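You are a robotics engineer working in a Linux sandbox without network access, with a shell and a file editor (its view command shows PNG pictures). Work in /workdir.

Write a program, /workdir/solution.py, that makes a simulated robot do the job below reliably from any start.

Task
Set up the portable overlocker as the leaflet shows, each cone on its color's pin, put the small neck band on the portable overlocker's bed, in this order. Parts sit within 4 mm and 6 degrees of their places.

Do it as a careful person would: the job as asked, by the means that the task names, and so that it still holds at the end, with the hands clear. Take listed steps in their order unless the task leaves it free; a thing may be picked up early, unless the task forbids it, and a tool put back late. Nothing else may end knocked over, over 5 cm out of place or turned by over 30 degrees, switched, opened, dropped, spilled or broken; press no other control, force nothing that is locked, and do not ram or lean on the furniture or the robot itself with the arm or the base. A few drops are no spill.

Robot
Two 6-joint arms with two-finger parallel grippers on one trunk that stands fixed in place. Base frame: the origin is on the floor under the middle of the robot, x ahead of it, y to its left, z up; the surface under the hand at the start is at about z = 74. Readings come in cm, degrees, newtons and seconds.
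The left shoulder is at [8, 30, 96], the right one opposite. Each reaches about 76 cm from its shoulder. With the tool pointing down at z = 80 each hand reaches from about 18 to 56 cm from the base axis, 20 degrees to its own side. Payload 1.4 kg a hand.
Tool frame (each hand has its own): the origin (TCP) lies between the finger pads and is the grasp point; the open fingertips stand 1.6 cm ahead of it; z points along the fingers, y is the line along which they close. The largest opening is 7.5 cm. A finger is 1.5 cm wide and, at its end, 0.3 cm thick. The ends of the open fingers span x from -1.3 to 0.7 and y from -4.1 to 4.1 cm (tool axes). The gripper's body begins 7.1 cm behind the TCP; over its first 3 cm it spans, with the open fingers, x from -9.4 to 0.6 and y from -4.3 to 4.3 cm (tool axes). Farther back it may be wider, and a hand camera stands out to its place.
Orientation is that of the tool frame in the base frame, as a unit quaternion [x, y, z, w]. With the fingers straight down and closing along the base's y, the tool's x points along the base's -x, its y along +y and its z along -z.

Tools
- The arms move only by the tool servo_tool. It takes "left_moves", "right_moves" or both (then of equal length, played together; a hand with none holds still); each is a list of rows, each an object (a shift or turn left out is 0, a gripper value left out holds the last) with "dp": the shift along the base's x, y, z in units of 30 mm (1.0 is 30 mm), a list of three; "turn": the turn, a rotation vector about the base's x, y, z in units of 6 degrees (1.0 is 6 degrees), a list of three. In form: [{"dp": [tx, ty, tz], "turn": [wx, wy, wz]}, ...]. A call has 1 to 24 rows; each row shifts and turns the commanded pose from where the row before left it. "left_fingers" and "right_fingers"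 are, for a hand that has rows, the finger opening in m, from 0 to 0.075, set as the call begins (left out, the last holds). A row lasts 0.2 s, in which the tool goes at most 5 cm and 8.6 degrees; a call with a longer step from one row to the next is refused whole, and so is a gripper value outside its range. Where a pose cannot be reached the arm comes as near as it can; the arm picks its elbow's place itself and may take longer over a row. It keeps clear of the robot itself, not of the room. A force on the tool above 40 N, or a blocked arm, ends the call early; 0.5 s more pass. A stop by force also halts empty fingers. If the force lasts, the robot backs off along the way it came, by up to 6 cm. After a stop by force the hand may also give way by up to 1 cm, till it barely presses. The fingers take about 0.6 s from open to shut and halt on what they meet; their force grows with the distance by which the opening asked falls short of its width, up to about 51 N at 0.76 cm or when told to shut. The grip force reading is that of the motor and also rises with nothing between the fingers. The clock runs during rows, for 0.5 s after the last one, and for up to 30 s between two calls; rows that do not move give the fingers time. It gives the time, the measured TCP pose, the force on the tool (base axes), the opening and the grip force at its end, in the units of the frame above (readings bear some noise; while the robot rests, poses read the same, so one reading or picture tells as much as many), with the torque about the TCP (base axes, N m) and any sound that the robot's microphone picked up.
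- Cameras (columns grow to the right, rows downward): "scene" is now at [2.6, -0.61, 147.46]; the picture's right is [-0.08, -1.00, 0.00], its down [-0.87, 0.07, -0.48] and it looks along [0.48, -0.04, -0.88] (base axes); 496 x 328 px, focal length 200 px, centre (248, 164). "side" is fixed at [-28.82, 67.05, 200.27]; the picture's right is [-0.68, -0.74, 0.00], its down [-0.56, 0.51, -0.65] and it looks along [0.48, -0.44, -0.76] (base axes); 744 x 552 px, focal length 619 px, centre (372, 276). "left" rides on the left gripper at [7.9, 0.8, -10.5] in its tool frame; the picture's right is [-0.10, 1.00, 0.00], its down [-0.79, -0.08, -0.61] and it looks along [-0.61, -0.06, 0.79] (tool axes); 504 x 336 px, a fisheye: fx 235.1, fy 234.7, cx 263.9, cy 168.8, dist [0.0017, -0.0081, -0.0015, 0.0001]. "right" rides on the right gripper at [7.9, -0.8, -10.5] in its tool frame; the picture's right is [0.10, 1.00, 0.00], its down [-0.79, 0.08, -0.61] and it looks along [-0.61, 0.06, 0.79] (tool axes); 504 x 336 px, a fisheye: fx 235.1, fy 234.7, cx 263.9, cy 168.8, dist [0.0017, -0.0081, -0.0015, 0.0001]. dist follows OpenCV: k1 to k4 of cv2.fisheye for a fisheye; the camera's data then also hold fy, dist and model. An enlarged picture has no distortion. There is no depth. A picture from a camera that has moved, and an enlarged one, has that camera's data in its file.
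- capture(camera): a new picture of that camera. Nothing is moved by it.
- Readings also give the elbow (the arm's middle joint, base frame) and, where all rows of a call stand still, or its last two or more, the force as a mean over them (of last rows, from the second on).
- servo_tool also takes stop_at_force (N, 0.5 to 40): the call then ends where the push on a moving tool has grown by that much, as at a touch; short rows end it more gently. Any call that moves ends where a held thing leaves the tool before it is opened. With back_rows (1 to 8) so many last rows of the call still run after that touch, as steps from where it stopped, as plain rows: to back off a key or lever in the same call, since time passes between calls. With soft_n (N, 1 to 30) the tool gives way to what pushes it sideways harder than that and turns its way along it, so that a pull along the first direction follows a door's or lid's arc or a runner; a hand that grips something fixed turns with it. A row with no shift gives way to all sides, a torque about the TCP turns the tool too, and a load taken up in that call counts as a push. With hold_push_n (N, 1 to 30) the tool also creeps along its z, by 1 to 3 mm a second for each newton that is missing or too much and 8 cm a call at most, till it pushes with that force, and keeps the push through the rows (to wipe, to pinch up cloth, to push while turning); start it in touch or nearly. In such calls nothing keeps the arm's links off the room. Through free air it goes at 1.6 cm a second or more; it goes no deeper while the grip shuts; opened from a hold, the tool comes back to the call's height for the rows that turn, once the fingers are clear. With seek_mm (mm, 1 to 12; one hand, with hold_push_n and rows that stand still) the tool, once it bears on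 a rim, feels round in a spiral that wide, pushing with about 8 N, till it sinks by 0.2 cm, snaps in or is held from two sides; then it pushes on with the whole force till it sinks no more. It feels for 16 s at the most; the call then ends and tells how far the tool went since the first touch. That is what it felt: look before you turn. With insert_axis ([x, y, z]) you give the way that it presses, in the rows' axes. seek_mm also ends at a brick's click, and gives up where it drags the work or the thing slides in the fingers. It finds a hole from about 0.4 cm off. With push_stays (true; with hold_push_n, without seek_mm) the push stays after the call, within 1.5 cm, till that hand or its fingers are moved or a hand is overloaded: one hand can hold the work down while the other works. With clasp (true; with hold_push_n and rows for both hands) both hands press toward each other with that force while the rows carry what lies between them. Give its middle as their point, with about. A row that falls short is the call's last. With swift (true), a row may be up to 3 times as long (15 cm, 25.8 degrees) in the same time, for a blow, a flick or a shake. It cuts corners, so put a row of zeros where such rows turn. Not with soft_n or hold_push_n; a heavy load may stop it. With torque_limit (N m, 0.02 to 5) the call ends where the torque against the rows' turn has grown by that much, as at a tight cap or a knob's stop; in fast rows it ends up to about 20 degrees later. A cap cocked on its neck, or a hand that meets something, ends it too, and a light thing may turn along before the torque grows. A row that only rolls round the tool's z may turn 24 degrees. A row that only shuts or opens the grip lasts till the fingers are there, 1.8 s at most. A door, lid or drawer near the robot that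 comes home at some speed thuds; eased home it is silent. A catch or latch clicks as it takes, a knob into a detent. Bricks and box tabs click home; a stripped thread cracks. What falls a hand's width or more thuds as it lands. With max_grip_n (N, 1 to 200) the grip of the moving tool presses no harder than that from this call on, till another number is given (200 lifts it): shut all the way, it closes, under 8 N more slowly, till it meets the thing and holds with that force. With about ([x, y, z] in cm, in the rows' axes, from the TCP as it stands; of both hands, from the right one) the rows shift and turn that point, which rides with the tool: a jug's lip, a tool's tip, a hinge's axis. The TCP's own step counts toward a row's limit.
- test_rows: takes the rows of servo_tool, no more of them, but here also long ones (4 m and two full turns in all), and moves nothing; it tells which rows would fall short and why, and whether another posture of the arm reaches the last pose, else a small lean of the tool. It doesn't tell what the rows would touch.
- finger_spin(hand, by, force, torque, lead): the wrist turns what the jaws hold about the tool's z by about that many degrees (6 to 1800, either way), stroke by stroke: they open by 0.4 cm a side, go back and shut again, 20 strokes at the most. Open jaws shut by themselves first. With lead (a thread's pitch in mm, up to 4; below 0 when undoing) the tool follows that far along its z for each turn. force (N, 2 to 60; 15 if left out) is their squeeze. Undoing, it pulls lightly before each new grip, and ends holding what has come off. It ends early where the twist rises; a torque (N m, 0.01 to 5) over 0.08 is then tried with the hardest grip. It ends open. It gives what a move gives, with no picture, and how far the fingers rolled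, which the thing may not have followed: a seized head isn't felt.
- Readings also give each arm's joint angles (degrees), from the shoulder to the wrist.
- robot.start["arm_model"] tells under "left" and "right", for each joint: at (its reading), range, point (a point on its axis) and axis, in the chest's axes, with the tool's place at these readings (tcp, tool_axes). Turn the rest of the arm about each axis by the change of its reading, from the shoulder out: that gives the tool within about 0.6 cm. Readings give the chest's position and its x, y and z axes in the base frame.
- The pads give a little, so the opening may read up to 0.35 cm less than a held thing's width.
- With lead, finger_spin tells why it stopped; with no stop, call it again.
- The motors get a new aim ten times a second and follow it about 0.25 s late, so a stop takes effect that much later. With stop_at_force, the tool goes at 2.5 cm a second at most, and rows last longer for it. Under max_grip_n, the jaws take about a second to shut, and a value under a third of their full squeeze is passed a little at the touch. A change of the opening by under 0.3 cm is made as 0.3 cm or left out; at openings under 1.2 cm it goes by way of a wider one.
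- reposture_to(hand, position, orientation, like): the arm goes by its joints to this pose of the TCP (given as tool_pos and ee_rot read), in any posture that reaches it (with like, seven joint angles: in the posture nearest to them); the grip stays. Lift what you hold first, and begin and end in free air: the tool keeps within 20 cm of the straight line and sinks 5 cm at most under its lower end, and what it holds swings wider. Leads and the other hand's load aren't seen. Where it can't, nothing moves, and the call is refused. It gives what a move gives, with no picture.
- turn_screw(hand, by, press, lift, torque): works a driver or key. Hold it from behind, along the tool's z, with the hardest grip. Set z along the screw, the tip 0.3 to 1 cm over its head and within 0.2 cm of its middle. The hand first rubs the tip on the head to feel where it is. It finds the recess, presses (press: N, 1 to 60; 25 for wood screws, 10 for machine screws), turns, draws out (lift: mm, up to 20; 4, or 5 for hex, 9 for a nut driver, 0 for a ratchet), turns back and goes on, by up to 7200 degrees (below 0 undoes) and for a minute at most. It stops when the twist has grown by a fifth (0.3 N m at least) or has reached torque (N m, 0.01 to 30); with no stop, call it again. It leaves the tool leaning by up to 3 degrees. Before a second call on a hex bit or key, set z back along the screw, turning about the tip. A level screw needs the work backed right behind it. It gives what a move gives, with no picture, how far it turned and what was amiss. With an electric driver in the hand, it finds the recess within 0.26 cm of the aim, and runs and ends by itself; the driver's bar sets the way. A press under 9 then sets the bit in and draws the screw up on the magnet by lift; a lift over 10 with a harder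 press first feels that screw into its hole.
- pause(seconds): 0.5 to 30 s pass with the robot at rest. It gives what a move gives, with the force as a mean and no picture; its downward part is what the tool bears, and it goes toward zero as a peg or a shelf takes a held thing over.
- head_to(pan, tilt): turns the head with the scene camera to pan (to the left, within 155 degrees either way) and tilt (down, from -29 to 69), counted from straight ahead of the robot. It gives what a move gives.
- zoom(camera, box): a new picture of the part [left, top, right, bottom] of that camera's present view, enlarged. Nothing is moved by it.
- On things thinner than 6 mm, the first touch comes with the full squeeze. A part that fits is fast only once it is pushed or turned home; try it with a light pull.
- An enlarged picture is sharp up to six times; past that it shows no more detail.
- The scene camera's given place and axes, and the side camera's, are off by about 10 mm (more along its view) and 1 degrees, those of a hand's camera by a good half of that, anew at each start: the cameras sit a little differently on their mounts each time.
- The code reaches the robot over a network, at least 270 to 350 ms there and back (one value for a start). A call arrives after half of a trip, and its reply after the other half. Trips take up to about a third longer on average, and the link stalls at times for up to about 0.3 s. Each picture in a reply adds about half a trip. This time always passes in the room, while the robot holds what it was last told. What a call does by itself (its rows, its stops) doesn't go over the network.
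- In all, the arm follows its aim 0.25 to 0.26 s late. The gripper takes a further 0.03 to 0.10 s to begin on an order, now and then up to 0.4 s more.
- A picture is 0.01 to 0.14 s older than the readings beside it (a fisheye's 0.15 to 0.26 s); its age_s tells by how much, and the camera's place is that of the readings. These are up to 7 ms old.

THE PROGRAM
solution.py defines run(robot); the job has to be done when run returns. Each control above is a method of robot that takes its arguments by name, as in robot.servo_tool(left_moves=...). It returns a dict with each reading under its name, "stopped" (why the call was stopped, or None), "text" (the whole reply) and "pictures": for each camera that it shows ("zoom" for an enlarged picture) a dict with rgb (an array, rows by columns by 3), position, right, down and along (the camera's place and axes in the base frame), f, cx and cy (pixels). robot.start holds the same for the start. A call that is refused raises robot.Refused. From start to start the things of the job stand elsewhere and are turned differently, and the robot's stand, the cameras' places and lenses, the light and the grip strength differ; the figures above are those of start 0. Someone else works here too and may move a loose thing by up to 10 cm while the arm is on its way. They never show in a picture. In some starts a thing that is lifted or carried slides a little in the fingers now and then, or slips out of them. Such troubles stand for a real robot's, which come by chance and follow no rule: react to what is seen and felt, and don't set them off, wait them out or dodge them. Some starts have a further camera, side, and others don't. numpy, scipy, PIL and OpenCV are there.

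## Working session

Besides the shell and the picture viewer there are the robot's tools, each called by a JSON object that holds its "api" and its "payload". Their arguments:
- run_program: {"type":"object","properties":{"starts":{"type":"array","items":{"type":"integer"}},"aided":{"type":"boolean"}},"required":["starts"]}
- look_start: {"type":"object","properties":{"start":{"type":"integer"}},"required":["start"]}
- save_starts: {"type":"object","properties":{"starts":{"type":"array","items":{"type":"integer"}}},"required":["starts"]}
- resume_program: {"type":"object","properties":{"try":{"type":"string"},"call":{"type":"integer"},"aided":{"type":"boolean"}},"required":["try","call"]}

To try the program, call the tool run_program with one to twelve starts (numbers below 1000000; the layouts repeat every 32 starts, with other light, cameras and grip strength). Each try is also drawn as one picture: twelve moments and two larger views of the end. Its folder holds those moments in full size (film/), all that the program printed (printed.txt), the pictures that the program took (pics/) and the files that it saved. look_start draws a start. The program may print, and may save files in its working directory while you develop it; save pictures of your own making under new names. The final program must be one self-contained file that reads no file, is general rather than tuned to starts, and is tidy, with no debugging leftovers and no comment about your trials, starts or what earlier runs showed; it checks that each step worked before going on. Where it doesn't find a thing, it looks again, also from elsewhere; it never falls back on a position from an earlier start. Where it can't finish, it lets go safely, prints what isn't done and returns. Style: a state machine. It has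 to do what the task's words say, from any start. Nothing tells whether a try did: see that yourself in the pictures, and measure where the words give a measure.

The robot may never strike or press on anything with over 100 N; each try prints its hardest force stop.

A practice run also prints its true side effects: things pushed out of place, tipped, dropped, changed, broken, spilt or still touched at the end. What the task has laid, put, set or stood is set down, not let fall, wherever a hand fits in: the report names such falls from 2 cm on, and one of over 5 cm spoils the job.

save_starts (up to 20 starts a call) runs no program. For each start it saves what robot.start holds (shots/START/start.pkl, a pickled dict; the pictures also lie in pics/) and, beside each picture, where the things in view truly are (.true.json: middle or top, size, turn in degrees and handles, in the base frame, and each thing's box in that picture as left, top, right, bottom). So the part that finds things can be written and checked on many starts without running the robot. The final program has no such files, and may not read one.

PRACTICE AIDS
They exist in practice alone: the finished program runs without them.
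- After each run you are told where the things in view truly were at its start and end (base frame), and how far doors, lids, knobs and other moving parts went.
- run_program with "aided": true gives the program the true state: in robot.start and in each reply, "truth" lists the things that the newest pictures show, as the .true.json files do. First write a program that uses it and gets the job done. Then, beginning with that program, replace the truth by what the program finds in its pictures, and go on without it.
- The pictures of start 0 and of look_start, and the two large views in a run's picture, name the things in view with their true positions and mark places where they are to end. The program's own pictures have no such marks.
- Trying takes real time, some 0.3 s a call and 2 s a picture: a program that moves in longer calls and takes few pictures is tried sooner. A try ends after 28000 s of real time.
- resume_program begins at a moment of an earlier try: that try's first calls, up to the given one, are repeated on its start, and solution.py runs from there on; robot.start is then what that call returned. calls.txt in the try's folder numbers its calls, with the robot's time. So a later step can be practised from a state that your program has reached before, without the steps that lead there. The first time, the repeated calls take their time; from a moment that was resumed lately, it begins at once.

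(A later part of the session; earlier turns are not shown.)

```bash
cd /workdir; cat src/c_vision.py src/d_models.py
```

```text
# --------------------------------------------------------------------------- pictures

CONE_COLOURS = ('blue', 'green', 'red', 'yellow')
COLOUR_NAMES = CONE_COLOURS + ('teal', 'white', 'grey', 'dark', 'metal', 'board')
WHITE = (200.0, 200.0, 200.0)
HUES = {  # hue, its half range and the least saturation
    'blue': (218, 18, 0.36), 'green': (137, 20, 0.28), 'red': (356, 12, 0.36), 'yellow': (52, 11, 0.52),
    'teal': (178, 19, 0.22), 'board': (25, 7, 0.36)}


def ramp(value, zero, one):
    return np.clip((value - zero) / (one - zero), 0, 1)


class Picture:
    """A camera picture with its place in the room and its white-balanced colour classes."""

    def __init__(self, data, white):
        self.rgb = np.asarray(data['rgb'])
        self.f = np.array([data['f'], data.get('fy', data['f'])], float)
        self.c = np.array([data['cx'], data['cy']], float) - 0.5
        self.dist = data.get('dist')
        u, _, v = np.linalg.svd(np.array([data['right'], data['down'], data['along']], float).T)
        self.given = self.pose = Pose(data['position'], u @ v)
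        self.image = cv2.GaussianBlur(self.rgb.astype(np.float32), (0, 0), 0.6)
        self.free = np.ones(self.rgb.shape[:2], np.uint8)
        self.free[:2], self.free[-2:], self.free[:, :2], self.free[:, -2:] = 0, 0, 0, 0
        if self.dist is not None:
            rows, columns = np.indices(self.free.shape)
            self.free[np.hypot(columns - self.c[0], rows - self.c[1]) > 1.06 * self.f[0]] = 0
        self.blockers = []
        self.balance(white)

    def balance(self, white):
        """White is the colour that a well-lit white surface has in this camera."""
        self.white = np.asarray(white, np.float32)
        hsv = cv2.cvtColor((self.image + 2) / self.white, cv2.COLOR_RGB2HSV)
        self.hue, self.saturation, self.value = cv2.split(hsv)
        self.classes = {}

    def colour(self, name, blur=0.0):
        """How much each pixel looks like the colour, from 0 to 1."""
        if (name, blur) not in self.classes:
            if blur:
                share = cv2.GaussianBlur(self.colour(name), (0, 0), blur)
            elif name in HUES:
                hue, spread, least = HUES[name]
                share = (ramp(np.abs(wrap(self.hue - hue)), spread + 4, spread - 4)
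                         * ramp(self.saturation, least - 0.07, least + 0.07) * ramp(self.value, 0.1, 0.2))
            elif name == 'white':
                share = ramp(self.saturation, 0.3, 0.16) * ramp(self.value, 0.4, 0.65)
            elif name == 'grey':
                cold = ramp(np.abs(wrap(self.hue - 215)), 70, 40)
                share = (ramp(self.saturation - 0.14 * cold, 0.26, 0.14) * ramp(self.value, 0.14, 0.24)
                         * ramp(self.value - 0.2 * cold * ramp(self.saturation, 0.02, 0.08), 0.9, 0.75))
            elif name == 'dark':
                share = ramp(self.value, 0.5, 0.28) * ramp(self.saturation * self.value, 0.2, 0.1)
            else:
                share = np.full_like(self.hue, 0.5)
            self.classes[name, blur] = share.astype(np.float32)
        return self.classes[name, blur]

    def bend(self, angle):
        k, square = self.dist, angle * angle
        return 1 + square * (k[0] + square * (k[1] + square * (k[2] + square * k[3])))

    def project(self, points):
        local = self.pose.local(points)
        if self.dist is None:
            return local[..., :2] / np.maximum(local[..., 2:], 0.05) * self.f + self.c
        radius = np.maximum(np.hypot(local[..., 0], local[..., 1]), 1e-9)
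        angle = np.minimum(np.arctan2(radius, local[..., 2]), 1.6)
        return local[..., :2] * (angle * self.bend(angle) / radius)[..., None] * self.f + self.c

    def rays(self, pixels):
        flat = (np.asarray(pixels, float) - self.c) / self.f
        if self.dist is None:
            return unit(np.concatenate([flat, np.ones_like(flat[..., :1])], -1)) @ self.pose.R.T
        angle = radius = np.maximum(np.linalg.norm(flat, axis=-1, keepdims=True), 1e-9)
        for _ in range(4):
            angle = radius / self.bend(angle)
        return np.concatenate([flat / radius * np.sin(angle), np.cos(angle)], -1) @ self.pose.R.T

    def on_level(self, pixels, z):
        """Where the pixels' rays meet the level plane at height z."""
        rays = self.rays(pixels)
        return self.pose.p + rays * ((z - self.pose.p[2]) / np.minimum(rays[..., 2:], -1e-3))

    @staticmethod
    def sample(image, pixels):
        pixels = np.clip(pixels, -9, 9999).astype(np.float32)
        flat = pixels.reshape(-1, 1, 2) if pixels.ndim != 3 else pixels
        return cv2.remap(image, flat, None, cv2.INTER_LINEAR).reshape(pixels.shape[:-1] + image.shape[2:])

    def shows(self, pixels):
        return self.sample(self.free, pixels) > 0 if len(pixels) else np.zeros(0, bool)

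    def silhouette(self, body, margin=0):
        """A mask of the pixels that the body covers."""
        mask = np.zeros_like(self.free)
        for piece in (piece for shape in body.solids for piece in shape.pieces):
            points = body.pose(piece)
            points = points[self.pose.local(points)[:, 2] > 0.5]
            if len(points) > 2:
                hull = cv2.convexHull((8 * np.clip(self.project(points), -4000, 4000)).round().astype(np.int32))
                cv2.fillConvexPoly(mask, hull, 1, shift=3)
        return cv2.dilate(mask, cv2.getStructuringElement(cv2.MORPH_ELLIPSE, (2 * margin + 1,) * 2))


# --------------------------------------------------------------------------- fitting models to pictures

class Edges:
    """The outline samples of a body that a picture should show."""

    def __init__(self, picture, body, others, pivot):
        eye = picture.pose.p
        rows, colours = body.outline(eye)
        keep = np.flatnonzero(rows[:, 9])
        keep = keep[picture.shows(picture.project(rows[keep, :3]))]
        for blocker in [body, *others, *picture.blockers]:
            if len(keep):
                keep = keep[~blocker.hides(rows[keep, :3] + 0.04 * rows[keep, 6:9], eye)]
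        self.picture, self.index, self.colours = picture, keep, colours[keep]
        self.points, self.weights, self.crease = rows[keep, :3], np.abs(rows[keep, 9]), rows[keep, 9] < 0
        self.pixels = picture.project(self.points)
        slopes = np.stack([picture.project(self.points + 0.01 * a) - self.pixels for a in np.eye(3)], -1) / 0.01
        along = unit(np.einsum('nij,nj->ni', slopes, rows[keep, 3:6]))
        across = along[:, ::-1] * [1, -1]
        self.normals = across * np.where(np.einsum('ni,nij,nj->n', across, slopes, rows[keep, 6:9]) < 0, -1, 1)[:, None]
        turns = np.radians(np.cross((self.points - pivot)[:, None], slopes))
        self.motion = np.concatenate([slopes, turns], -1)
        self.motion_across = np.einsum('ni,nij->nj', self.normals, self.motion)

    def __len__(self):
        return len(self.index)

    def shares(self, pixels, blur=0.0, chosen=None):
        """How much each sample's pixels look like the colour that should lie within it."""
        colours = self.colours if chosen is None else self.colours[chosen]
        result = np.zeros(pixels.shape[:2], np.float32)
        for k in np.unique(colours):
            result[colours == k] = Picture.sample(self.picture.colour(COLOUR_NAMES[k], blur), pixels[colours == k])
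        return result

    def contrast(self, twists, width):
        """For each twist of the body: how well its colour lies within the outline and not outside."""
        chosen = np.flatnonzero(~self.crease)
        chosen = chosen[::len(chosen) // 350 + 1]
        if not len(chosen):
            return np.zeros(len(twists))
        pixels = self.pixels[chosen, None] + (self.motion[chosen] @ twists.T).transpose(0, 2, 1)
        step, blur = width * self.normals[chosen, None], round(0.6 * width)
        difference = self.shares(pixels - step, blur, chosen) - self.shares(pixels + step, blur, chosen)
        return self.weights[chosen] @ (difference * self.picture.shows(pixels)) * len(self) / len(chosen)

    def measure(self, reach):
        """Each sample's offset to the best edge within reach pixels, and how clear that edge is."""
        offsets = np.arange(-reach - 2.5, reach + 2.6, 0.5)
        pixels = self.pixels[:, None] + offsets[None, :, None] * self.normals[:, None]
        along = (self.normals[:, ::-1] * [1, -1])[:, None]
        profile = sum(Picture.sample(self.picture.image, pixels + k * along) for k in (-0.8, 0, 0.8)) / 3
        slope = np.linalg.norm(profile[:, 6:-4] - profile[:, 4:-6], axis=2) / self.picture.white.mean()
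        before, after = np.roll(slope, 1, axis=1), np.roll(slope, -1, axis=1)
        share = self.shares(pixels)
        fitting = (0.12 + 0.88 * share[:, 1:-9]) * (1 - 0.7 * share[:, 9:-1] * share[:, 1:-9])
        fitting[self.crease] = 0.6
        clear = ((slope > before) & (slope >= after)) * ramp(slope, 0.015, 0.13) * fitting
        clear[:, [0, -1]] = 0
        offsets = offsets[5:-5]
        rows, best = np.arange(len(self)), (clear * np.exp(-0.7 * (offsets / reach) ** 2)).argmax(1)
        a, b, c = before[rows, best], slope[rows, best], after[rows, best]
        return offsets[best] + np.clip(0.25 * (a - c) / np.minimum(a - 2 * b + c, -1e-9), -0.3, 0.3), clear[rows, best]


class Fit:
    """A body's fitted pose, the information that the pictures gave on it, and how much outline agreed."""

    def __init__(self, pose, information, agreed, expected):
        self.pose, self.information, self.agreed = pose, information, agreed
        self.quality = agreed / max(expected, 1.0)


def spread(shift, turn):
    """Covariance of a twist from its standard deviations (one number or three each)."""
    return np.diag(np.r_[np.broadcast_to(shift, 3), np.broadcast_to(turn, 3)] ** 2)


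def search_pose(body, pictures, covariance, others, pivot):
    """Annealed random search for the twist under which the body's colours fill its outline."""
    generator, root = np.random.default_rng(0), np.linalg.cholesky(covariance)
    best, pose = np.zeros(6), body.pose
    for scale in (1.4, 0.8, 0.45, 0.25, 0.14, 0.08):
        here = pivot + (root @ best)[:3]
        views = [v for v in (Edges(p, body.at(pose), others, here) for p in pictures) if len(v)]
        if not views:
            break
        steps = np.vstack([np.zeros(6), scale * generator.standard_normal((700, 6))])
        blurs = [scale * np.median(np.linalg.norm(v.motion_across @ root, axis=1)) for v in views]
        scores = sum(v.contrast(steps @ root.T, np.clip(0.45 * b, 1.5, 7)) for v, b in zip(views, blurs))
        scores = scores - 0.004 * sum(v.weights.sum() for v in views) * ((best + steps) ** 2).sum(1)
        best = best + steps[np.argsort(-scores)[:4]].mean(0)
        pose = body.pose.moved(root @ best, pivot)
        if max(blurs) < 1.5:
            break
    return pose


def fit_pose(body, pictures, covariance, others=(), pivot=None, search=True):
    """Fits the body's outline to the pictures; its present pose and the covariance are the prior."""
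    pivot = body.pose.p if pivot is None else pivot
    anchor, prior = body.pose.local(pivot), np.linalg.inv(covariance)
    pose = search_pose(body, pictures, covariance, others, pivot) if search else body.pose
    information, agreed, expected = np.zeros((6, 6)), 0.0, 0.0
    for reach in (6, 4, 3, 2):
        here = pose(anchor)
        views = [v for v in (Edges(p, body.at(pose), others, here) for p in pictures) if len(v)]
        if not views:
            return Fit(body.pose, np.zeros((6, 6)), 0.0, 0.0)
        offsets, clear = (np.concatenate(x) for x in zip(*(v.measure(reach) for v in views)))
        motion, weights = np.vstack([v.motion_across for v in views]), np.concatenate([v.weights for v in views])
        away = np.r_[here - pivot, spin_of(pose.R @ body.pose.R.T)]
        step = np.zeros(6)
        for tolerance in np.linspace(0.6, 0.3, 4) * reach:
            trust = weights * clear / (1 + ((offsets - motion @ step) / tolerance) ** 2) ** 2
            information = (motion.T * trust) @ motion / EDGE_NOISE ** 2
            step = np.linalg.solve(information + prior, (motion.T * trust) @ offsets / EDGE_NOISE ** 2 - prior @ away)
        pose = pose.moved(step, here)
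        near = np.abs(offsets - motion @ step) < 1.3
        agreed, expected = float(weights @ (near * ramp(clear, 0.1, 0.3))), float(weights.sum())
    return Fit(pose, information, agreed, expected)


EDGE_NOISE = 1.0  # pixels; more than one sample's scatter, since neighbours err together


# --------------------------------------------------------------------------- the things of the job

# The overlocker's frame lies on the table under the tree's socket, with x along the row of pins.
PINS = {'blue': 12.2, 'green': 5.2, 'red': -5.2, 'yellow': -12.2}
PLATE_TOP, PIN_TOP, SOCKET_TOP, BASE_TOP, BED_TOP = 3.5, 11.0, 6.7, 2.2, 9.5


def machine_shapes():
    shapes = [
        Box((-16.07, 15.8), (-4.65, 3.88), (0, PLATE_TOP), 0.27, 'white'),
        Box((-16.13, 16.4), (-27.0, -4.78), (0, 2.4), 0.75, 'teal', 0.7),
        Box((-10.23, 0.9), (-26.45, -7.23), (BASE_TOP, BED_TOP), 0.27, 'white', crease=0.3),
        Hull([(x, y, z) for x in (1, 15.8) for y, z in ((-16, 2), (-5, 2), (-5, 8), (-5.8, 10), (-8, 10.9), (-16, 10.9))]),
        Box((0.8, 16.8), (-26.5, -15.8), (BASE_TOP, 12.5), 1.5, weight=0),
        Box((4.1, 16.7), (-23.0, -15.8), (11, 25.55), 1.7, 'white', 0.3, foot=0),
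        Box((-3.72, 4.14), (-22.96, -16.05), (16.7, 25.54), 0.6, 'teal', foot=1),
        Box((-2.6, 0.3), (-23.4, -17.8), (BED_TOP, 10.6), weight=0),
        Box((-1.8, 0.3), (-21.3, -17.8), (BED_TOP, 16.7), weight=0),
        Box((5, 15), (-24.6, -23), (20.5, 23.5), weight=0),
        Box((16, 17.9), (-23, -16), (9, 16), weight=0),
        Box((4.0, 15.3), (-32.33, -26.6), (0.2, 2.2), 0.05, 'teal', foot=0),
        Box((-1.08, 1.08), (-1.08, 1.08), (PLATE_TOP, SOCKET_TOP), 0, 'grey', step=0.4, foot=1),
        rectangle((-0.54, 0.54), (-0.54, 0.54), SOCKET_TOP, 'dark', step=0.35)]
    for colour, x in PINS.items():
        shapes += [disc(x, 0, PLATE_TOP, 3.28, colour),
                   Lathe(x, 0, [(0.29, PLATE_TOP), (0.29, PIN_TOP - 0.2), (0.15, PIN_TOP)], colour, foot=0, step=0.8)]
    return shapes + [Lathe(-13.15, y, [(0.3, BASE_TOP), (0.3, 3.6)], 'metal', 0.5, foot=0) for y in (-23, -11)]


def cone_shapes(colour):
    return [Lathe(0, 0, [(2.6, 0.75), (2.84, 1.3), (2.03, 9.7), (1.75, 10.15)], colour, foot=0.5),
            Lathe(0, 0, [(1.17, 10.15), (1.17, 11.3)], 'white', foot=0, step=0.4),
            Lathe(0, 0, [(2.35, 0), (2.35, 0.75)], 'white', 0.3),
            disc(0, 0, 11.3, 0.81, 'dark', count=14)]


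def holder_shapes():
    return [Lathe(0, 0, [(2.38, 0), (2.38, 0.4)], 'grey', foot=0.5),
            Lathe(0, 0, [(1.85, 0.4), (1.25, 3.4)], 'grey', crease=0.5, foot=0),
            disc(0, 0, 3.4, 0.36, 'dark', count=10)]


def extension_shapes():
    return [Box((-9.6, 9.6), (-2.75, 2.75), (0, 7.3), 0.35, 'white', crease=0.3)]


def catcher_shapes():
    shell = Box((-5.5, 5.5), (-2.25, 2.25), (0, 4), 0.1, 'grey', step=0.5)
    shell.solid = False
    return [shell, Box((-5.5, 5.5), (-2.25, 2.25), (0, 0.25), weight=0),
            *(Box((-5.5, 5.5), (2.0 * s, 2.25 * s), (0, 4), weight=0) for s in (1, -1)),
            *(Box((5.25 * s, 5.5 * s), (-2.25, 2.25), (0, 4), weight=0) for s in (1, -1))]


def tree_shapes():
    return [Box((-0.5, 0.5), (-0.5, 0.5), (0, 3.2), 0, 'grey', step=0.4),
            Lathe(0, 0, [(0.4, 3.2), (0.4, 27.0)], 'metal', 0.6, foot=0),
            Lathe(0, 0, [(0.72, 13.7), (0.72, 16.1)], 'grey', step=0.3),
            Box((-13.2, 13.2), (-0.75, 0.75), (27.0, 28.4), 0.25, 'grey', foot=1),
            Box((-12.7, 12.7), (-0.3, 0.3), (26.2, 27.0), weight=0)]
```

```bash
cd /workdir; cat src/e_arm.py src/f_parts.py src/g_plan.py
```

```text
# --------------------------------------------------------------------------- the arms' build

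# Joints: azimuth, shoulder, elbow, wrist pitch, wrist yaw, roll.
JOINT_LOW = np.array([-125, -85, 14, -88, -84, -118.0])
JOINT_HIGH = np.array([125, 112, 170, 88, 84, 118.0])
UPPER_ARM, FOREARM, FOREARM_OFFSET, WRIST_LINK = 26.4, 24.5, 6.0, 7.43
WRIST_TO_TCP = np.array([4.4, 0, 16.6])
POINTING_DOWN = np.diag([-1.0, 1, -1])
MAX_OPENING, FINGER_TIP = 7.5, 1.6


def about(axis, angles):
    """Rotation matrices about a coordinate axis (0, 1 or 2), one for each angle."""
    angles = np.radians(np.asarray(angles, float))
    a, b = (axis + 1) % 3, (axis + 2) % 3
    result = np.zeros(angles.shape + (3, 3))
    result[..., axis, axis] = 1
    result[..., a, a] = result[..., b, b] = np.cos(angles)
    result[..., b, a], result[..., a, b] = np.sin(angles), -np.sin(angles)
    return result


def aimed(yaw, tilt):
    """The tool's axes when its fingers lean from straight down by tilt, toward the heading yaw."""
    return about(2, yaw) @ about(1, -tilt) @ POINTING_DOWN


def arm_base(side):
    return np.array([6.0, 30.0 * side, 96.0])


class Posture:
    """Where the links of an arm are, for each row of joint angles."""

    def __init__(self, side, joints):
        self.side, self.joints = side, np.atleast_2d(joints)
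        azimuth, shoulder, elbow, pitch, yaw, roll = self.joints.T
        plane = about(2, azimuth)
        self.outward, self.hinge = plane[:, :, 0], plane[:, :, 1]
        self.shoulder = arm_base(side) + 2 * self.outward
        self.elbow = self.shoulder + UPPER_ARM * self.leaning(shoulder)
        self.forearm = self.elbow + FOREARM_OFFSET * self.leaning(shoulder + elbow - 90)
        self.pitch = self.forearm + FOREARM * self.leaning(shoulder + elbow)
        self.wrist = self.pitch + WRIST_LINK * self.leaning(shoulder + elbow + pitch)
        pitched = plane @ about(1, shoulder + elbow + pitch - 180) @ POINTING_DOWN
        self.yaw_axis = pitched[:, :, 0]
        self.R = pitched @ about(0, yaw) @ about(2, roll)
        self.p = self.wrist + self.R @ WRIST_TO_TCP

    def leaning(self, angles):
        return np.sin(np.radians(angles))[:, None] * self.outward + np.cos(np.radians(angles))[:, None] * Z

    def turning(self, axes, centres):
        """The tool's twist per degree about these axes."""
        axes = np.broadcast_to(axes, self.p.shape)
        return np.c_[np.radians(np.cross(axes, self.p - centres)), axes]

    def error_modes(self):
        """Twists by which the true tool may differ from its reading, each at its usual size."""
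        base, zero = arm_base(self.side), np.zeros_like(self.p)
        azimuth = np.radians(self.joints[:, :1])
        swivel, nod = self.turning(Z, base), self.turning(self.hinge, self.pitch)
        overhang = ((self.p - self.pitch) * self.outward).sum(1, keepdims=True) / 15
        modes = [0.3 * swivel, 0.15 * swivel * np.sin(azimuth), 0.15 * swivel * np.cos(azimuth),
                 0.35 * self.turning(self.hinge, self.shoulder), 0.4 * self.turning(self.hinge, self.elbow),
                 2.1 * nod, 0.35 * nod * overhang,
                 1.4 * self.turning(self.yaw_axis, self.wrist), 2.3 * self.turning(self.R[:, :, 2], self.wrist),
                 0.15 * np.c_[zero, self.hinge * self.joints[:, 1:2] / 45]]
        for k, axis in enumerate(np.eye(3)):
            modes += [0.25 * np.c_[self.R[:, :, k], zero], 0.35 * np.c_[zero, self.R[:, :, k]],
                      0.9 * np.c_[zero + axis, zero], 0.5 * self.turning(axis, base), 0.35 * np.c_[zero, zero + axis]]
        modes += [size * np.tile(row, (len(zero), 1)) for size, row in zip(LOCAL_ERROR, np.eye(6))]
        return np.stack(modes, -1)

    def link_balls(self):
        """Centres of the balls that stand for the links; LINK_RADII has their sizes."""
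        motor = -4.5 * self.yaw_axis
        return np.stack([a + share * (b - a) for a, b, shares in (
            (self.shoulder, self.elbow, (0.3, 0.53, 0.76, 1)), (self.forearm, self.pitch, (0, 0.2, 0.4, 0.6, 0.8, 1)),
            (self.pitch, self.wrist, (0.5, 1)), (self.pitch + motor, self.wrist + motor, (0.5, 1))) for share in shares], 1)


LINK_RADII = np.array([4.5, 4.5, 5.5, 6, 6, 4.5, 4, 4, 4, 5, 5, 4.2, 3.8, 3.8])
LOCAL_ERROR = np.array([0.1, 0.1, 0.1, 0.16, 0.16, 0.16])  # the last six modes, which hold only near one posture


def joints_for(side, p, R):
    """Joint angles for each tool pose, and by how many degrees they keep within their ranges."""
    p, R = np.reshape(p, (-1, 3)), np.reshape(R, (-1, 3, 3))
    wrist = p - R @ WRIST_TO_TCP - arm_base(side)
    azimuth, radius = np.degrees(np.arctan2(wrist[:, 1], wrist[:, 0])), np.hypot(wrist[:, 0], wrist[:, 1])
    local = about(2, -azimuth) @ R
    lean = (np.degrees(np.arctan2(local[:, 0, 2], local[:, 2, 2])) + 60) % 360 - 60
    rest = POINTING_DOWN @ about(1, 180 - lean) @ local
    yaw = np.degrees(np.arctan2(-rest[:, 1, 2], rest[:, 2, 2]))
    roll = np.degrees(np.arctan2(-rest[:, 0, 1], rest[:, 0, 0]))
    out, up = radius - 2 - WRIST_LINK * np.sin(np.radians(lean)), wrist[:, 2] - WRIST_LINK * np.cos(np.radians(lean))
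    lower = np.hypot(FOREARM, FOREARM_OFFSET)
    cosine = (out ** 2 + up ** 2 - UPPER_ARM ** 2 - lower ** 2) / (2 * UPPER_ARM * lower)
    bend = np.arccos(np.clip(cosine, -1, 1))
    shoulder = np.degrees(np.arctan2(out, up) - np.arctan2(lower * np.sin(bend), UPPER_ARM + lower * np.cos(bend)))
    elbow = np.degrees(bend + np.arctan2(FOREARM_OFFSET, FOREARM))
    joints = np.c_[azimuth, shoulder, elbow, lean - shoulder - elbow, yaw, roll]
    room = np.minimum(joints - JOINT_LOW, JOINT_HIGH - joints)
    room[:, 2] = np.minimum(room[:, 2], 400 * (1 - cosine) - 6)
    return joints, np.minimum(room.min(1), 2 * (radius - 10))


def finger_section(z):
    """A finger's thickness and the x of its slanted edge, at this z of the tool frame."""
    levels = [-7, -5.8, -4.5, -1.3, FINGER_TIP]
    return np.interp(z, levels, [2.8, 2.7, 2.15, 0.81, 0.29]), np.interp(z, levels, [-8.8, -8.4, -6.3, -3.1, -0.45])


@lru_cache(maxsize=None)
def hand_balls(side, opening):
    """Rows of x, y, z and radius of the balls that stand for the gripper and its camera."""
    balls = []
    for z in (1.43, 0.9, 0.2, -0.6, -1.5, -2.5, -3.6, -4.8, -6.2):
        thickness, edge = finger_section(z)
        radius = thickness / 2
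        count = int(np.ceil((0.6 - edge - thickness) / max(0.55, 0.9 * thickness))) + 1
        balls += [(x, sign * (opening / 2 + radius), z, radius)
                  for x in np.linspace(edge + radius, 0.6 - radius, count) for sign in (1, -1)]
    balls += [(x, y, -8.5, 1.7) for x in (-8, -5.6, -3.2, -0.8) for y in (-3, -1, 1, 3)]
    balls += [(-4.4, 0, -11.6, 3.6), (-4.4, 0, -14.2, 3.6), (-8.2, 0, -11.3, 2.4), (8.5, 0.8 * side, -11.3, 2.3)]
    balls += [(x, 0.09 * x * side, -9.5 - 0.2 * x, 1.0) for x in (0.5, 2, 3.5, 5)]
    return np.array(balls)


@lru_cache(maxsize=None)
def hand_shapes(opening):
    """The gripper, as it hides things from a camera."""
    hulls = [[(x, y, z) for x in (-9.4, 0.6) for y in (-4.5, 4.5) for z in (-6.3, -10)],
             [(x, y, z) for x in (-9.5, -1.2) for y in (-3.2, 3.2) for z in (-9, -17)]]
    for sign in (1, -1):
        for levels in ((FINGER_TIP, -1.3), (-1.3, -4.5), (-4.5, -5.8), (-5.8, -8.5)):
            hulls.append([(x, sign * (opening / 2 + y), z) for z in levels for thickness, edge in [finger_section(z)]
                          for x in (edge, 0.6) for y in (0, thickness)])
    return [Hull(corners, 0.15) for corners in hulls]


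def finger_edges(opening):
    """The fingers' outline as their own camera sees it."""
    shapes = []
    for sign in (1, -1):
        def line(corners, outward, weight=1.0):
            return Wire([(x, sign * (opening / 2 + y), z) for x, y, z in corners], outward, 'dark', weight)
        shapes += [line([(0.6, 0.3, 1.45), (0.6, 0.81, -1.3), (0.6, 2.15, -4.5)], sign * Y),
                   line([(-0.76, 0, 1.2), (-1.88, 0.02, 0), (-3.3, 0.12, -1.5), (-4.63, 0.2, -3)], -sign * Y),
                   line([(0.6, 0.1, FINGER_TIP), (0.6, 0.2, FINGER_TIP)], Z, 4.0)]
    return shapes


# --------------------------------------------------------------------------- how each thing is taken

class Grasp:
    """A tool pose in a part's frame; the fingers meet it at width and come with gap to spare on each side."""

    def __init__(self, spot, R, width, cost, gap=1.0, finger_point=(-0.1, 0, 1.1)):
        self.pose = Pose(spot - R @ finger_point, R)
        self.width, self.cost = width, cost
        self.opening = min(width + 2 * gap, MAX_OPENING)


class Kind:
    """What all parts of one sort have in common."""

    def __init__(self, shapes, turns, grasps, lift, squeeze):
        self.body, self.grasps, self.lift, self.squeeze = Body(shapes), grasps, lift, squeeze
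        self.round = turns > 2
        self.symmetries = about(2, np.arange(turns) * 360 / turns)
        low, high = self.body.bounds()
        self.middle = (low + high) / 2
        self.skin = skin_points(self.body)


def skin_points(body):
    """Points spread over the body's edges and sides."""
    eyes = 500 * np.array([X, Y, X + Y, X - Y, Z + 0.01 * X])
    points = np.vstack([s.outline(eye)[:, :3] for s in body.shapes if s.weight for eye in eyes])
    chosen, room = [], np.full(len(points), np.inf)
    while room.max() > 1.1:
        chosen.append(points[room.argmax()])
        room = np.minimum(room, np.linalg.norm(points - chosen[-1], axis=1))
    return np.array(chosen)


def lean_cost(tilt, best):
    return ((tilt - best) / 60) ** 2


def holder_kind():
    grasps = [Grasp(1.45 * Z, aimed(0, tilt), 3.4, lean_cost(tilt, 15), gap)
              for tilt in range(-60, 91, 10) for gap in [0.9]]
    return Kind(holder_shapes(), 36, grasps, 3.0, 15)


def cone_kind(colour):
    grasps = [Grasp(height * Z, aimed(0, tilt), width, lean_cost(tilt, 25) + cost, 0.9)
              for height, width, cost in ((7.6, 4.5, 0), (5.2, 4.95, 0.5)) for tilt in range(-80, 91, 10)]
    return Kind(cone_shapes(colour), 36, grasps, 3.0, 20)


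def extension_kind():
    grasps = [Grasp((x, 0, 6.2), aimed(0, tilt), 5.5, lean_cost(tilt, 10) + abs(x) / 2, 0.9,
                    (0.6 if tilt >= 0 else -0.45, 0, FINGER_TIP))
              for x in (0, -2) for tilt in range(-40, 51, 10)]
    return Kind(extension_shapes(), 2, grasps, 3.0, 45)


def catcher_kind():
    grasps = [Grasp((x, y, 2.7), aimed(0, tilt), 0.25, lean_cost(tilt, 15) + abs(x) / 6, 0.8)
              for x in (0, -1.5, -3) for y in (-2.12, 2.12) for tilt in range(-40, 61, 10)]
    grasps += [Grasp((x, 0, 2.7), aimed(90, tilt), 0.25, lean_cost(tilt, 15) + 1.0, 0.8)
               for x in (-5.37, 5.37) for tilt in range(-40, 51, 10)]
    return Kind(catcher_shapes(), 2, grasps, 3.0, 30)


def tree_kind():
    grasps = [Grasp((x, 0, 27.7), aimed(0, tilt), 1.5, lean_cost(tilt, 30) + 1.0 + abs(x) / 3, 1.1, (-0.3, 0, 0.8))
              for x in (0, -3) for tilt in range(-40, 81, 10)]
    grasps += [Grasp(height * Z, aimed(yaw, sign * tilt), width, lean_cost(tilt, 70) + cost, 1.1, (-0.5, 0, 0.3))
               for height, width, cost in ((14.9, 1.45, 0), (19.0, 0.8, 0.6)) for yaw in range(0, 180, 10)
               for sign, tilt in ((1, 60), (1, 70), (1, 80), (1, 90), (-1, 60), (-1, 75))]
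    grasps += [Grasp((x, 0, 27.7), aimed(yaw, 90) @ about(2, roll), 1.4, 1.3, 1.1, (-0.6, 0, 0.2))
               for x in (-2.8, 2.8) for yaw in range(20, 161, 10) for roll in (90, -90)]
    return Kind(tree_shapes(), 2, grasps, 4.5, 45)


# --------------------------------------------------------------------------- planning

FAR = 3.0  # clearance beyond this counts for nothing


class Reach:
    """One arm's geometry: its true tool pose is its reading plus error modes whose sizes are learnt on the way."""

    def __init__(self, side):
        self.side = side
        count = Posture(side, np.zeros(6)).error_modes().shape[-1]
        self.errors, self.doubt = np.zeros(count), np.eye(count)

    def true_poses(self, posture):
        twists = posture.error_modes() @ self.errors
        return posture.p + twists[:, :3], spins(twists[:, 3:]) @ posture.R

    def joints_to(self, p, R):
        """The joint readings at which the tool truly has these poses, and their room to their limits."""
        joints, room = joints_for(self.side, p, R)
        for _ in range(2):
            twists = Posture(self.side, joints).error_modes() @ self.errors
            joints, room = joints_for(self.side, p - twists[:, :3], spins(-twists[:, 3:]) @ R)
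        return joints, room

    def balls(self, joints, opening, load=None):
        """Centres and radii of the links, the hand and the points of its load, for each row of joints."""
        posture = Posture(self.side, joints)
        p, R = self.true_poses(posture)
        hand = hand_balls(self.side, round(opening, 1))
        if load is not None:
            hand = np.vstack([hand, np.c_[load, np.zeros(len(load))]])
        centres = p[:, None] + hand[:, :3] @ R.transpose(0, 2, 1)
        return np.concatenate([posture.link_balls(), centres], 1), np.r_[LINK_RADII, hand[:, 3]]

    def clearance(self, joints, opening, obstacles, load=None, part=None):
        """The least gap to the obstacles and the arm's own foot; a part may lie closer, between the fingers."""
        centres, radii = self.balls(joints, opening, load)
        points, sizes = centres.reshape(-1, 3), np.tile(radii, len(centres))
        distances = sizes + FAR
        for body in obstacles:
            body.limit(points, distances)
        if part is not None:
            own = sizes + FAR
            part.limit(points, own)
            distances = np.minimum(distances, own + np.where(sizes < 0.7, 0.5, 0))
        gaps = (distances - sizes).reshape(len(centres), -1).min(1)
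        foot = np.tile(arm_base(self.side), (len(centres), 1, 1))
        own = np.concatenate([foot, foot - 7 * Z, centres[:, :3]], 1)
        hand = np.arange(len(radii)) >= len(LINK_RADII) - 4
        apart = np.linalg.norm(centres[:, hand, None] - own[:, None], axis=-1) - radii[hand, None] - 6.0
        return np.minimum(gaps, apart.min((1, 2)))


class Site:
    """A tool pose at a part, with the way by which the open hand comes or leaves."""

    def __init__(self, tool, way, cost):
        self.tool, self.way, self.cost = tool, way, cost


APPROACH = 7.0


def best_site(reach, kind, grasp, pose, rise, obstacles):
    """The best way to have the grasp on a part at this pose, such that it can rise by so much in the hand."""
    frames = pose.R @ kind.symmetries
    p, R = pose.p + frames @ grasp.pose.p, frames @ grasp.pose.R
    joints, room = reach.joints_to(p, R)
    raised, raised_room = reach.joints_to(p + rise * Z, R)
    room = np.minimum(room, raised_room)
    keep = np.flatnonzero(room > 1)
    if not len(keep):
        return None
    part = kind.body.at(pose)
    gap = reach.clearance(joints[keep], grasp.opening, obstacles, part=part)
    keep, gap = keep[gap > 0.1], gap[gap > 0.1]
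    if not len(keep):
        return None
    p, R, joints, raised, room = p[keep], R[keep], joints[keep], raised[keep], room[keep]
    for share in (0.3, 0.65, 1.0):
        gap = np.minimum(gap, reach.clearance(joints + share * (raised - joints), grasp.width, obstacles) - 0.2 * share)
    best = None
    for way in (-R[:, :, 2], unit(Z - R[:, :, 2]), np.tile(Z, (len(p), 1))):
        away, away_room = reach.joints_to(p + APPROACH * way, R)
        least = gap
        for share in (0.15, 0.35, 0.65, 1.0):
            along = reach.joints_to(p + share * APPROACH * way, R)[0]
            least = np.minimum(least, reach.clearance(along, grasp.opening, obstacles, part=part) - 0.3 * share)
        slack = np.minimum(room, away_room)
        cost = (3 * ramp(least, 1.3, 0.1) ** 2 + 0.3 * ramp(least, FAR, 0) + 2 * ramp(slack, 14, 1) ** 2
                + 0.6 * (joints[:, 4] / 80) ** 2 + 0.3 * (joints[:, 5] / 110) ** 2)
        cost[(least < 0.1) | (slack < 1)] = np.inf
        k = cost.argmin()
        if cost[k] < (best.cost if best else np.inf):
            best = Site(Pose(p[k], R[k]), APPROACH * way[k], cost[k])
    return best


class Carry:
    """A plan to take a part with one hand and put it somewhere."""

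    def __init__(self, arm, grasp, pick, place):
        self.arm, self.grasp, self.pick, self.place = arm, grasp, pick, place
        self.cost = grasp.cost + pick.cost + place.cost


def plan_carry(arms, kind, start, goal, rise, obstacles):
    """The best plan that takes a part from start to goal in one grasp, or None."""
    best = None
    for grasp in sorted(kind.grasps, key=lambda g: g.cost):
        for arm in arms:
            if best and grasp.cost >= best.cost:
                return best
            pick = best_site(arm, kind, grasp, start, kind.lift, obstacles)
            if pick and (not best or grasp.cost + pick.cost < best.cost):
                place = best_site(arm, kind, grasp, goal, rise, obstacles)
                if place and (not best or grasp.cost + pick.cost + place.cost < best.cost):
                    best = Carry(arm, grasp, pick, place)
    return best


JOINT_TRAVEL = np.array([0.7, 0.7, 0.6, 0.4, 0.3, 0.2])  # roughly the hand's way in cm per degree
PATH_MARGIN = 2.0


def travel(a, b):
    return np.linalg.norm((a - b) * JOINT_TRAVEL, axis=-1)


def waypoints(reach, start, goal, count, wildness, generator):
    """Postures scattered round the direct way, most of them above it."""
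    shares = np.clip(generator.uniform(-0.5, 1.5, (count, 1)), 0, 1)
    sizes = generator.uniform(0.1, 1, (count, 1))
    noise = wildness * sizes * generator.standard_normal((count, 6)) / (JOINT_TRAVEL + 0.3)
    posture = Posture(reach.side, start + shares * (goal - start) + noise)
    shifts = sizes * (7 * generator.standard_normal((count, 3)) + 16 * Z - 4 * posture.outward)
    joints, room = joints_for(reach.side, posture.p + shifts, posture.R)
    return joints[room > 4]


def plan_path(reach, start, goal, opening, obstacles, load=None):
    """Joint waypoints from start to goal that keep clear of the obstacles, or None."""
    end_gaps = reach.clearance(np.array([start, goal]), opening, obstacles, load)

    def clear(joints, margin):
        needed = np.minimum(end_gaps[0] + 0.12 * travel(joints, start), end_gaps[1] + 0.12 * travel(joints, goal)) - 0.15
        return reach.clearance(joints, opening, obstacles, load) >= np.minimum(needed, margin)

    def passable(a, b, margin):
        return clear(a + np.outer(midpoints(int(travel(a, b) / 1.0) + 1), b - a), margin).all()

    if passable(start, goal, PATH_MARGIN):
        return [start, goal]
    generator = np.random.default_rng(0)
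    for count, wildness, margin in ((150, 3, PATH_MARGIN), (400, 14, PATH_MARGIN), (500, 22, PATH_MARGIN / 2)):
        nodes = waypoints(reach, start, goal, count, wildness, generator)
        nodes = np.vstack([start, goal, nodes[clear(nodes, margin + 0.7)]])
        tips = Posture(reach.side, nodes).p
        costs = (cdist(nodes * JOINT_TRAVEL, nodes * JOINT_TRAVEL) + cdist(tips, tips) + 2) ** 1.15
        checked = set()
        for _ in range(count):
            lengths, before = dijkstra(costs, indices=1, return_predecessors=True)
            if not np.isfinite(lengths[0]):
                break
            route = [0]
            while route[-1] != 1:
                route.append(before[route[-1]])
            for a, b in zip(route, route[1:]):
                if (a, b) not in checked and not passable(nodes[a], nodes[b], margin):
                    costs[a, b] = costs[b, a] = 0
                    break
                checked.add((a, b))
            else:
                return list(nodes[route])
    return None
```

```bash
cd /workdir; cat src/h_robot.py src/i_bench.py
```

```text
# --------------------------------------------------------------------------- driving the robot

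STILL = {'dp': [0, 0, 0]}
MAX_ROWS = 24


def row_of(twist):
    return {'dp': [float(v) / 3 for v in twist[:3]], 'turn': [float(v) / 6 for v in twist[3:]]}


class Arm(Reach):
    """An arm with its gripper and camera."""

    def __init__(self, rig, name, side):
        super().__init__(side)
        self.rig, self.name, self.joints = rig, name, None
        self.note(rig.robot.start)
        first = Picture(rig.robot.start['pictures'][name], WHITE)
        self.mount = self.given_mount = self.reading.inv() @ first.given
        self.white = WHITE

    def note(self, reply):
        """Takes over the readings; what was learnt of the last posture fades as the arm leaves it."""
        turn = Rotation.from_quat(reply[self.name + '_ee_rot']).as_matrix()
        self.reading = Pose(reply[self.name + '_tool_pos'], turn)
        self.opening, self.force = reply[self.name + '_opening'], np.array(reply[self.name + '_force'])
        before, self.joints = self.joints, joints_for(self.side, self.reading.p, self.reading.R)[0][0]
        if before is not None and norm(self.joints - before) > 0.15:
            fading = np.ones(len(self.errors))
            fading[-6:] = 0.9 * np.exp(-norm(self.joints - before) / 40)
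            self.errors = self.errors * fading
            self.doubt = self.doubt * np.outer(fading, fading) + np.diag(1 - fading ** 2)

    @property
    def modes(self):
        return Posture(self.side, self.joints).error_modes()[0]

    @property
    def tool(self):
        return self.reading.moved(self.modes @ self.errors)

    def bodies(self):
        """The hand, and the links with the camera, where they are now."""
        centres, radii = self.balls(self.joints, self.opening)
        chosen = np.r_[:len(LINK_RADII), -5:0]
        return [Body(hand_shapes(round(self.opening, 1)), self.tool), Body([Balls(centres[0, chosen], radii[chosen])])]

    def send(self, rows, opening=None, **options):
        if opening is not None:
            options[self.name + '_fingers'] = float(np.clip(opening, 0, MAX_OPENING)) / 100
        return self.rig.call('servo_tool', **{self.name + '_moves': rows}, **options)

    def fingers(self, opening, **options):
        return self.send([STILL] * 3, opening, **options)

    def follow(self, path, speed):
        """Runs along joint waypoints at about speed cm a row, slower at both ends; tells if the hand arrived."""
        fine = np.vstack([a + np.outer(np.arange(50) / 50, b - a) for a, b in zip(path, path[1:])] + [path[-1]])
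        posture = Posture(self.side, fine)
        turns = np.linalg.norm(spin_of(posture.R[1:] @ posture.R[:-1].transpose(0, 2, 1)), axis=1)
        steps = np.maximum(np.linalg.norm(np.diff(posture.p, axis=0), axis=1), turns / 2) / speed
        done = np.cumsum(steps) - steps / 2
        steps = steps / np.clip(np.sqrt(np.minimum(done, steps.sum() - done) / 1.5 + 1e-6), 0.35, 1)
        clock = np.r_[0, np.cumsum(steps)]
        ticks = np.linspace(0, clock[-1], int(clock[-1]) + 2)[1:]
        posture = Posture(self.side, np.array([np.interp(ticks, clock, column) for column in fine.T]).T)
        poses = [Pose(p, R) for p, R in zip(posture.p, posture.R)]
        for batch in np.array_split(np.arange(len(poses)), -(-len(poses) // MAX_ROWS)):
            stops = [self.reading] + [poses[k] for k in batch]
            reply = self.send([row_of(a.twist_to(b)) for a, b in zip(stops, stops[1:])])
            miss = self.reading.twist_to(stops[-1])
            if reply['stopped'] or norm(miss[:3]) > 1.5 or norm(miss[3:]) > 4:
                return False
        return True

    def twist_to(self, target):
        """The change of the reading that brings the true tool to the target."""
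        posture = Posture(self.side, self.joints_to(target.p[None], target.R[None])[0])
        return self.reading.twist_to(Pose(posture.p[0], posture.R[0]))

    def glide(self, target, speed=1.5, **options):
        """Goes straight to the target at speed cm a row."""
        twist = self.twist_to(target)
        count = min(int(max(norm(twist[:3]), norm(twist[3:]) / 2.5) / speed) + 1, MAX_ROWS)
        return self.send([row_of(twist / count)] * count, **options)

    def settle(self, target, point=(0, 0, 0), within=0.08):
        """Glides to the target, and again while the given point of the hand lies off."""
        for _ in range(3):
            if self.glide(target)['stopped']:
                return False
            if norm(self.tool(point) - target(point)) < within:
                break
        return norm(self.tool(point) - target(point)) < 0.6

    def picture(self):
        picture = Picture(self.rig.call('capture', camera=self.name)['pictures'][self.name], self.white)
        picture.blockers = [self.bodies()[0], *self.rig.other(self).bodies()]
        self.place(picture)
        return picture

    def place(self, picture):
        """Gives a picture that was taken in the present posture its true place."""
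        picture.pose = (picture.given @ self.given_mount.inv()).moved(self.modes @ self.errors) @ self.mount
        picture.blockers[0] = self.bodies()[0]

    def find_mount(self, picture):
        """Finds from the fingers' outline where the camera truly sits; tells how well that fitted."""
        picture.pose, blockers, picture.blockers = self.given_mount, picture.blockers, []
        fit = fit_pose(Body(finger_edges(self.opening)), [picture], spread(0.55, 0.4), pivot=self.given_mount.p)
        picture.blockers = blockers
        return fit.quality, fit.pose.inv() @ self.given_mount

    def learn(self, picture, landmark, others):
        """Corrects the error modes by how a body of known place lies in the hand's picture."""
        modes, tool = self.modes, self.tool
        doubt = modes @ self.doubt @ modes.T
        unsure = np.trace(doubt[:3, :3]) > 0.15 or np.trace(doubt[3:, 3:]) > 0.8
        fit = fit_pose(landmark, [picture], doubt, others, tool.p, search=unsure)
        if fit.quality < 0.35 or fit.agreed < 40:
            return fit
        twist = tool.twist_to(landmark.pose @ fit.pose.inv() @ tool)
        link = self.doubt @ modes.T
        self.errors = self.errors + link @ np.linalg.solve(doubt, twist)
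        self.doubt = self.doubt - link @ fit.information @ np.linalg.solve(np.eye(6) + doubt @ fit.information, link.T)
        self.place(picture)
        return fit


class Rig:
    """The robot's arms and its scene camera."""

    def __init__(self, robot):
        self.robot = robot
        self.arms = [Arm(self, 'left', 1), Arm(self, 'right', -1)]
        self.white, self.correction = WHITE, Pose()
        self.overview = Picture(robot.start['pictures']['scene'], self.white)

    def other(self, arm):
        return self.arms[arm is self.arms[0]]

    def call(self, control, **arguments):
        reply = getattr(self.robot, control)(**arguments)
        if 'left_tool_pos' in reply:
            for arm in self.arms:
                arm.note(reply)
        return reply

    def scene_picture(self, data):
        picture = Picture(data, self.white)
        picture.pose = self.correction @ picture.given
        picture.blockers = [body for arm in self.arms for body in arm.bodies()]
        return picture

    def look(self):
        self.overview = self.scene_picture(self.call('capture', camera='scene')['pictures']['scene'])
        return self.overview

    def look_at(self, points):
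        """An enlarged picture of the scene camera that holds these points."""
        self.overview.pose = self.correction @ self.overview.given
        pixels, size = self.overview.project(points), np.array(self.overview.free.shape[::-1])
        half = size * np.clip((np.ptp(pixels, axis=0) / size).max(), 1 / 6, 1) / 2
        centre = np.clip((pixels.min(0) + pixels.max(0)) / 2, half, size - half)
        box = [float(v) for v in np.r_[centre - half, centre + half]]
        return self.scene_picture(self.call('zoom', camera='scene', box=box)['pictures']['zoom'])


# --------------------------------------------------------------------------- the bench and the skills

TABLE_TOP = 74.0


class Setback(Exception):
    """A step did not work as planned."""


class Part:
    def __init__(self, name, kind, pose):
        self.name, self.kind, self.pose, self.seat = name, kind, pose, None

    @property
    def body(self):
        return self.kind.body.at(self.pose)

    @property
    def middle(self):
        return self.pose(self.kind.middle)


def turned(covariance, R):
    """A twist covariance that is given in the axes R, in outer axes."""
    both = np.kron(np.eye(2), R)
    return both @ covariance @ both.T


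class Bench:
    """What is known of the table and all on it, and the arms' skills."""

    def __init__(self, robot):
        self.rig = Rig(robot)
        self.machine, self.parts, self.clutter = None, [], []
        self.room = Body([Box((0, 130), (-130, 130), (60, TABLE_TOP)), Box((-9, 15.5), (-45, 45), (60, 84)),
                          Lathe(-5.5, 0, [(4.5, 80), (4.5, 160)])])
        self.generator = np.random.default_rng(0)

    def things(self, without=None):
        """All bodies on the table but for the machine and one part."""
        return [part.body for part in self.parts if part is not without] + self.clutter

    def scenery(self, without=None):
        return [self.room, *([self.machine] if self.machine else []), *self.things(without)]

    def obstacles(self, arm, without=None):
        other = self.rig.other(arm)
        centres, radii = other.balls(other.joints, other.opening)
        chosen = radii > 0.35
        return self.scenery(without) + [Body([Balls(centres[0, chosen], radii[chosen] + 1.0)])]

    def travel_to(self, arm, joints, held=None, speed=3.2):
        """Takes the arm round all obstacles to a posture."""
        load = arm.tool.local(held.pose(held.kind.skin)) if held else None
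        grip = arm.tool.inv() @ held.pose if held else None
        path = plan_path(arm, arm.joints, joints, arm.opening, self.obstacles(arm, held), load)
        if path is None:
            raise Setback('no free way for the %s arm' % arm.name)
        arrived = arm.follow(path, speed)
        if held:
            held.pose = arm.tool @ grip
        if not arrived:
            raise Setback('the %s arm did not arrive' % arm.name)

    def go(self, arm, tool, held=None, speed=3.2):
        joints, room = arm.joints_to(tool.p[None], tool.R[None])
        if room[0] < 0:
            raise Setback('out of reach of the %s arm' % arm.name)
        self.travel_to(arm, joints[0], held, speed)

    def viewpoint(self, arm, points, distances, margin=3.0, taste=None, without=None):
        """A posture from which the arm's camera sees the points from such a distance, or None."""
        draw, count = self.generator, 1500
        R = about(2, draw.uniform(-130, 130, count)) @ about(1, -draw.uniform(0, 75, count)) @ POINTING_DOWN
        R = R @ about(2, draw.normal(0, 20, count))
        eyes = points.mean(0) - draw.uniform(*distances, (count, 1)) * (R @ arm.mount.R @ unit([0, -0.33, 1]))
        joints, room = arm.joints_to(eyes - R @ arm.mount.p, R)
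        eyes, joints = eyes[room > 10], joints[room > 10]
        costs = travel(joints, arm.joints) / 60 + (joints[:, 4] / 80) ** 2 + (taste(joints, eyes) if taste else 0)
        best, obstacles = (np.inf, None), self.obstacles(arm)
        order = np.argsort(costs)[:250]
        if len(order):
            order = order[arm.clearance(joints[order], arm.opening, obstacles) >= min(margin, FAR) - 0.01]
        blockers = self.obstacles(arm, without)[1:]
        for k in order[:60]:
            if costs[k] < best[0]:
                hidden = np.any([body.hides(points, eyes[k]) for body in blockers], axis=0).mean()
                if hidden < 0.7 and costs[k] + 5 * hidden < best[0]:
                    best = costs[k] + 5 * hidden, joints[k]
        return best[1]

    def hand_look(self, arm):
        """A picture of the hand's camera, placed by the machine in it as far as that shows."""
        picture = arm.picture()
        arm.learn(picture, self.machine, self.things())
        return picture

    def calibrate(self, arm):
        """Finds the camera's mount, then the arm's errors, from a few views of the machine."""
        marks = self.machine.pose([(x, 0, PLATE_TOP + 1) for x in (-12.2, -5.2, 5.2)] + [(-7, y, BED_TOP + 1) for y in (-10, -22)])

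        def novelty(joints, eyes):
            modes = Posture(arm.side, joints).error_modes()
            return -0.5 * np.log(np.einsum('nij,jk,nik->n', modes, arm.doubt, modes)) + 3 * ramp(eyes[:, 2], 112, 100)

        mounts = []
        for view in range(8):
            joints = self.viewpoint(arm, marks, (30, 44), taste=novelty)
            if joints is None:
                continue
            self.travel_to(arm, joints)
            picture = arm.picture()
            if view < 3:
                mounts.append(arm.find_mount(picture))
                arm.mount = max(mounts, key=lambda m: m[0])[1]
                arm.place(picture)
            if arm.learn(picture, self.machine, self.things()).quality > 0.5 and view >= 3:
                return
        raise Setback('the %s camera does not find the machine' % arm.name)

    def refit(self, part, pictures, covariance, search=False):
        """Fits a part to the pictures; tells how well its outline agreed."""
        if part.kind.round:
            flat = turned(np.diag([1, 1, 1, 1, 1, 0.01]), part.pose.R)
            covariance = flat @ covariance @ flat
        fit = fit_pose(part.body, pictures, covariance, [self.machine, *self.things(part)], part.middle, search)
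        if fit.quality > 0.35:
            part.pose = fit.pose
        return fit.quality

    def take(self, part, carry):
        """Grasps a part by sight and lifts it; returns its pose in the tool's frame."""
        arm, site, grasp = carry.arm, carry.pick, carry.grasp
        hold = part.pose.inv() @ site.tool
        arm.fingers(grasp.opening, max_grip_n=200)
        self.go(arm, site.tool.shifted(site.way))
        for share, doubt in ((0.35, spread((0.5, 0.5, 0.25), 2)), (0.0, spread(0.15, 1))):
            if self.refit(part, [self.hand_look(arm)], doubt, search=share > 0) < 0.35:
                raise Setback('the %s is not where it was' % part.name)
            if not arm.settle((part.pose @ hold).shifted(share * site.way), within=0.12):
                raise Setback('the hand did not get to the %s' % part.name)
        arm.fingers(0, max_grip_n=part.kind.squeeze)
        if abs(arm.opening - grasp.width) > 0.7:
            raise Setback('the grasp missed the %s' % part.name)
        grip = arm.tool.inv() @ part.pose
        grip.p[1] += hold.inv().p[1] - grip.p[1]
        arm.glide(arm.tool.shifted(part.kind.lift * Z), 0.8)
        part.pose = arm.tool @ grip
        return self.see_held(arm, part, search=True)

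    def see_held(self, arm, part, search=False, more=()):
        """Finds by sight how the part lies in the hand."""
        grip = arm.tool.inv() @ part.pose
        picture = self.hand_look(arm)
        part.pose = arm.tool @ grip
        doubt = turned(spread((0.25, 0.1, 0.25), (1.5, 3, 1.5)), arm.tool.R)
        if self.refit(part, [picture, *more], doubt, search) < 0.35:
            raise Setback('the %s is not in the hand as it was' % part.name)
        return arm.tool.inv() @ part.pose

    @staticmethod
    def tool_for(part, grip, goal, near):
        """The tool pose, close to near in its turn, that puts the held part at the goal."""
        now = near.R @ grip.R
        if part.kind.round:
            R = spin_onto(now[:, 2], goal.R[:, 2]) @ now
        else:
            R = max(goal.R @ part.kind.symmetries, key=lambda option: np.trace(option.T @ now))
        return Pose(goal.p, R) @ grip.inv()

    def line_up(self, arm, part, goal, within=0.04, more=None):
        """Brings the held part to the goal by sight; returns its pose in the tool's frame."""
        for _ in range(4):
            grip = self.see_held(arm, part, more=more() if more else ())
            target = self.tool_for(part, grip, goal, arm.tool)
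            miss = part.pose.twist_to(target @ grip)
            if norm(miss[:2]) < within and abs(miss[2]) < 0.2 and norm(miss[3:]) < 1.0:
                break
            arm.settle(target, grip.p, within)
            part.pose = arm.tool @ grip
        return grip
```

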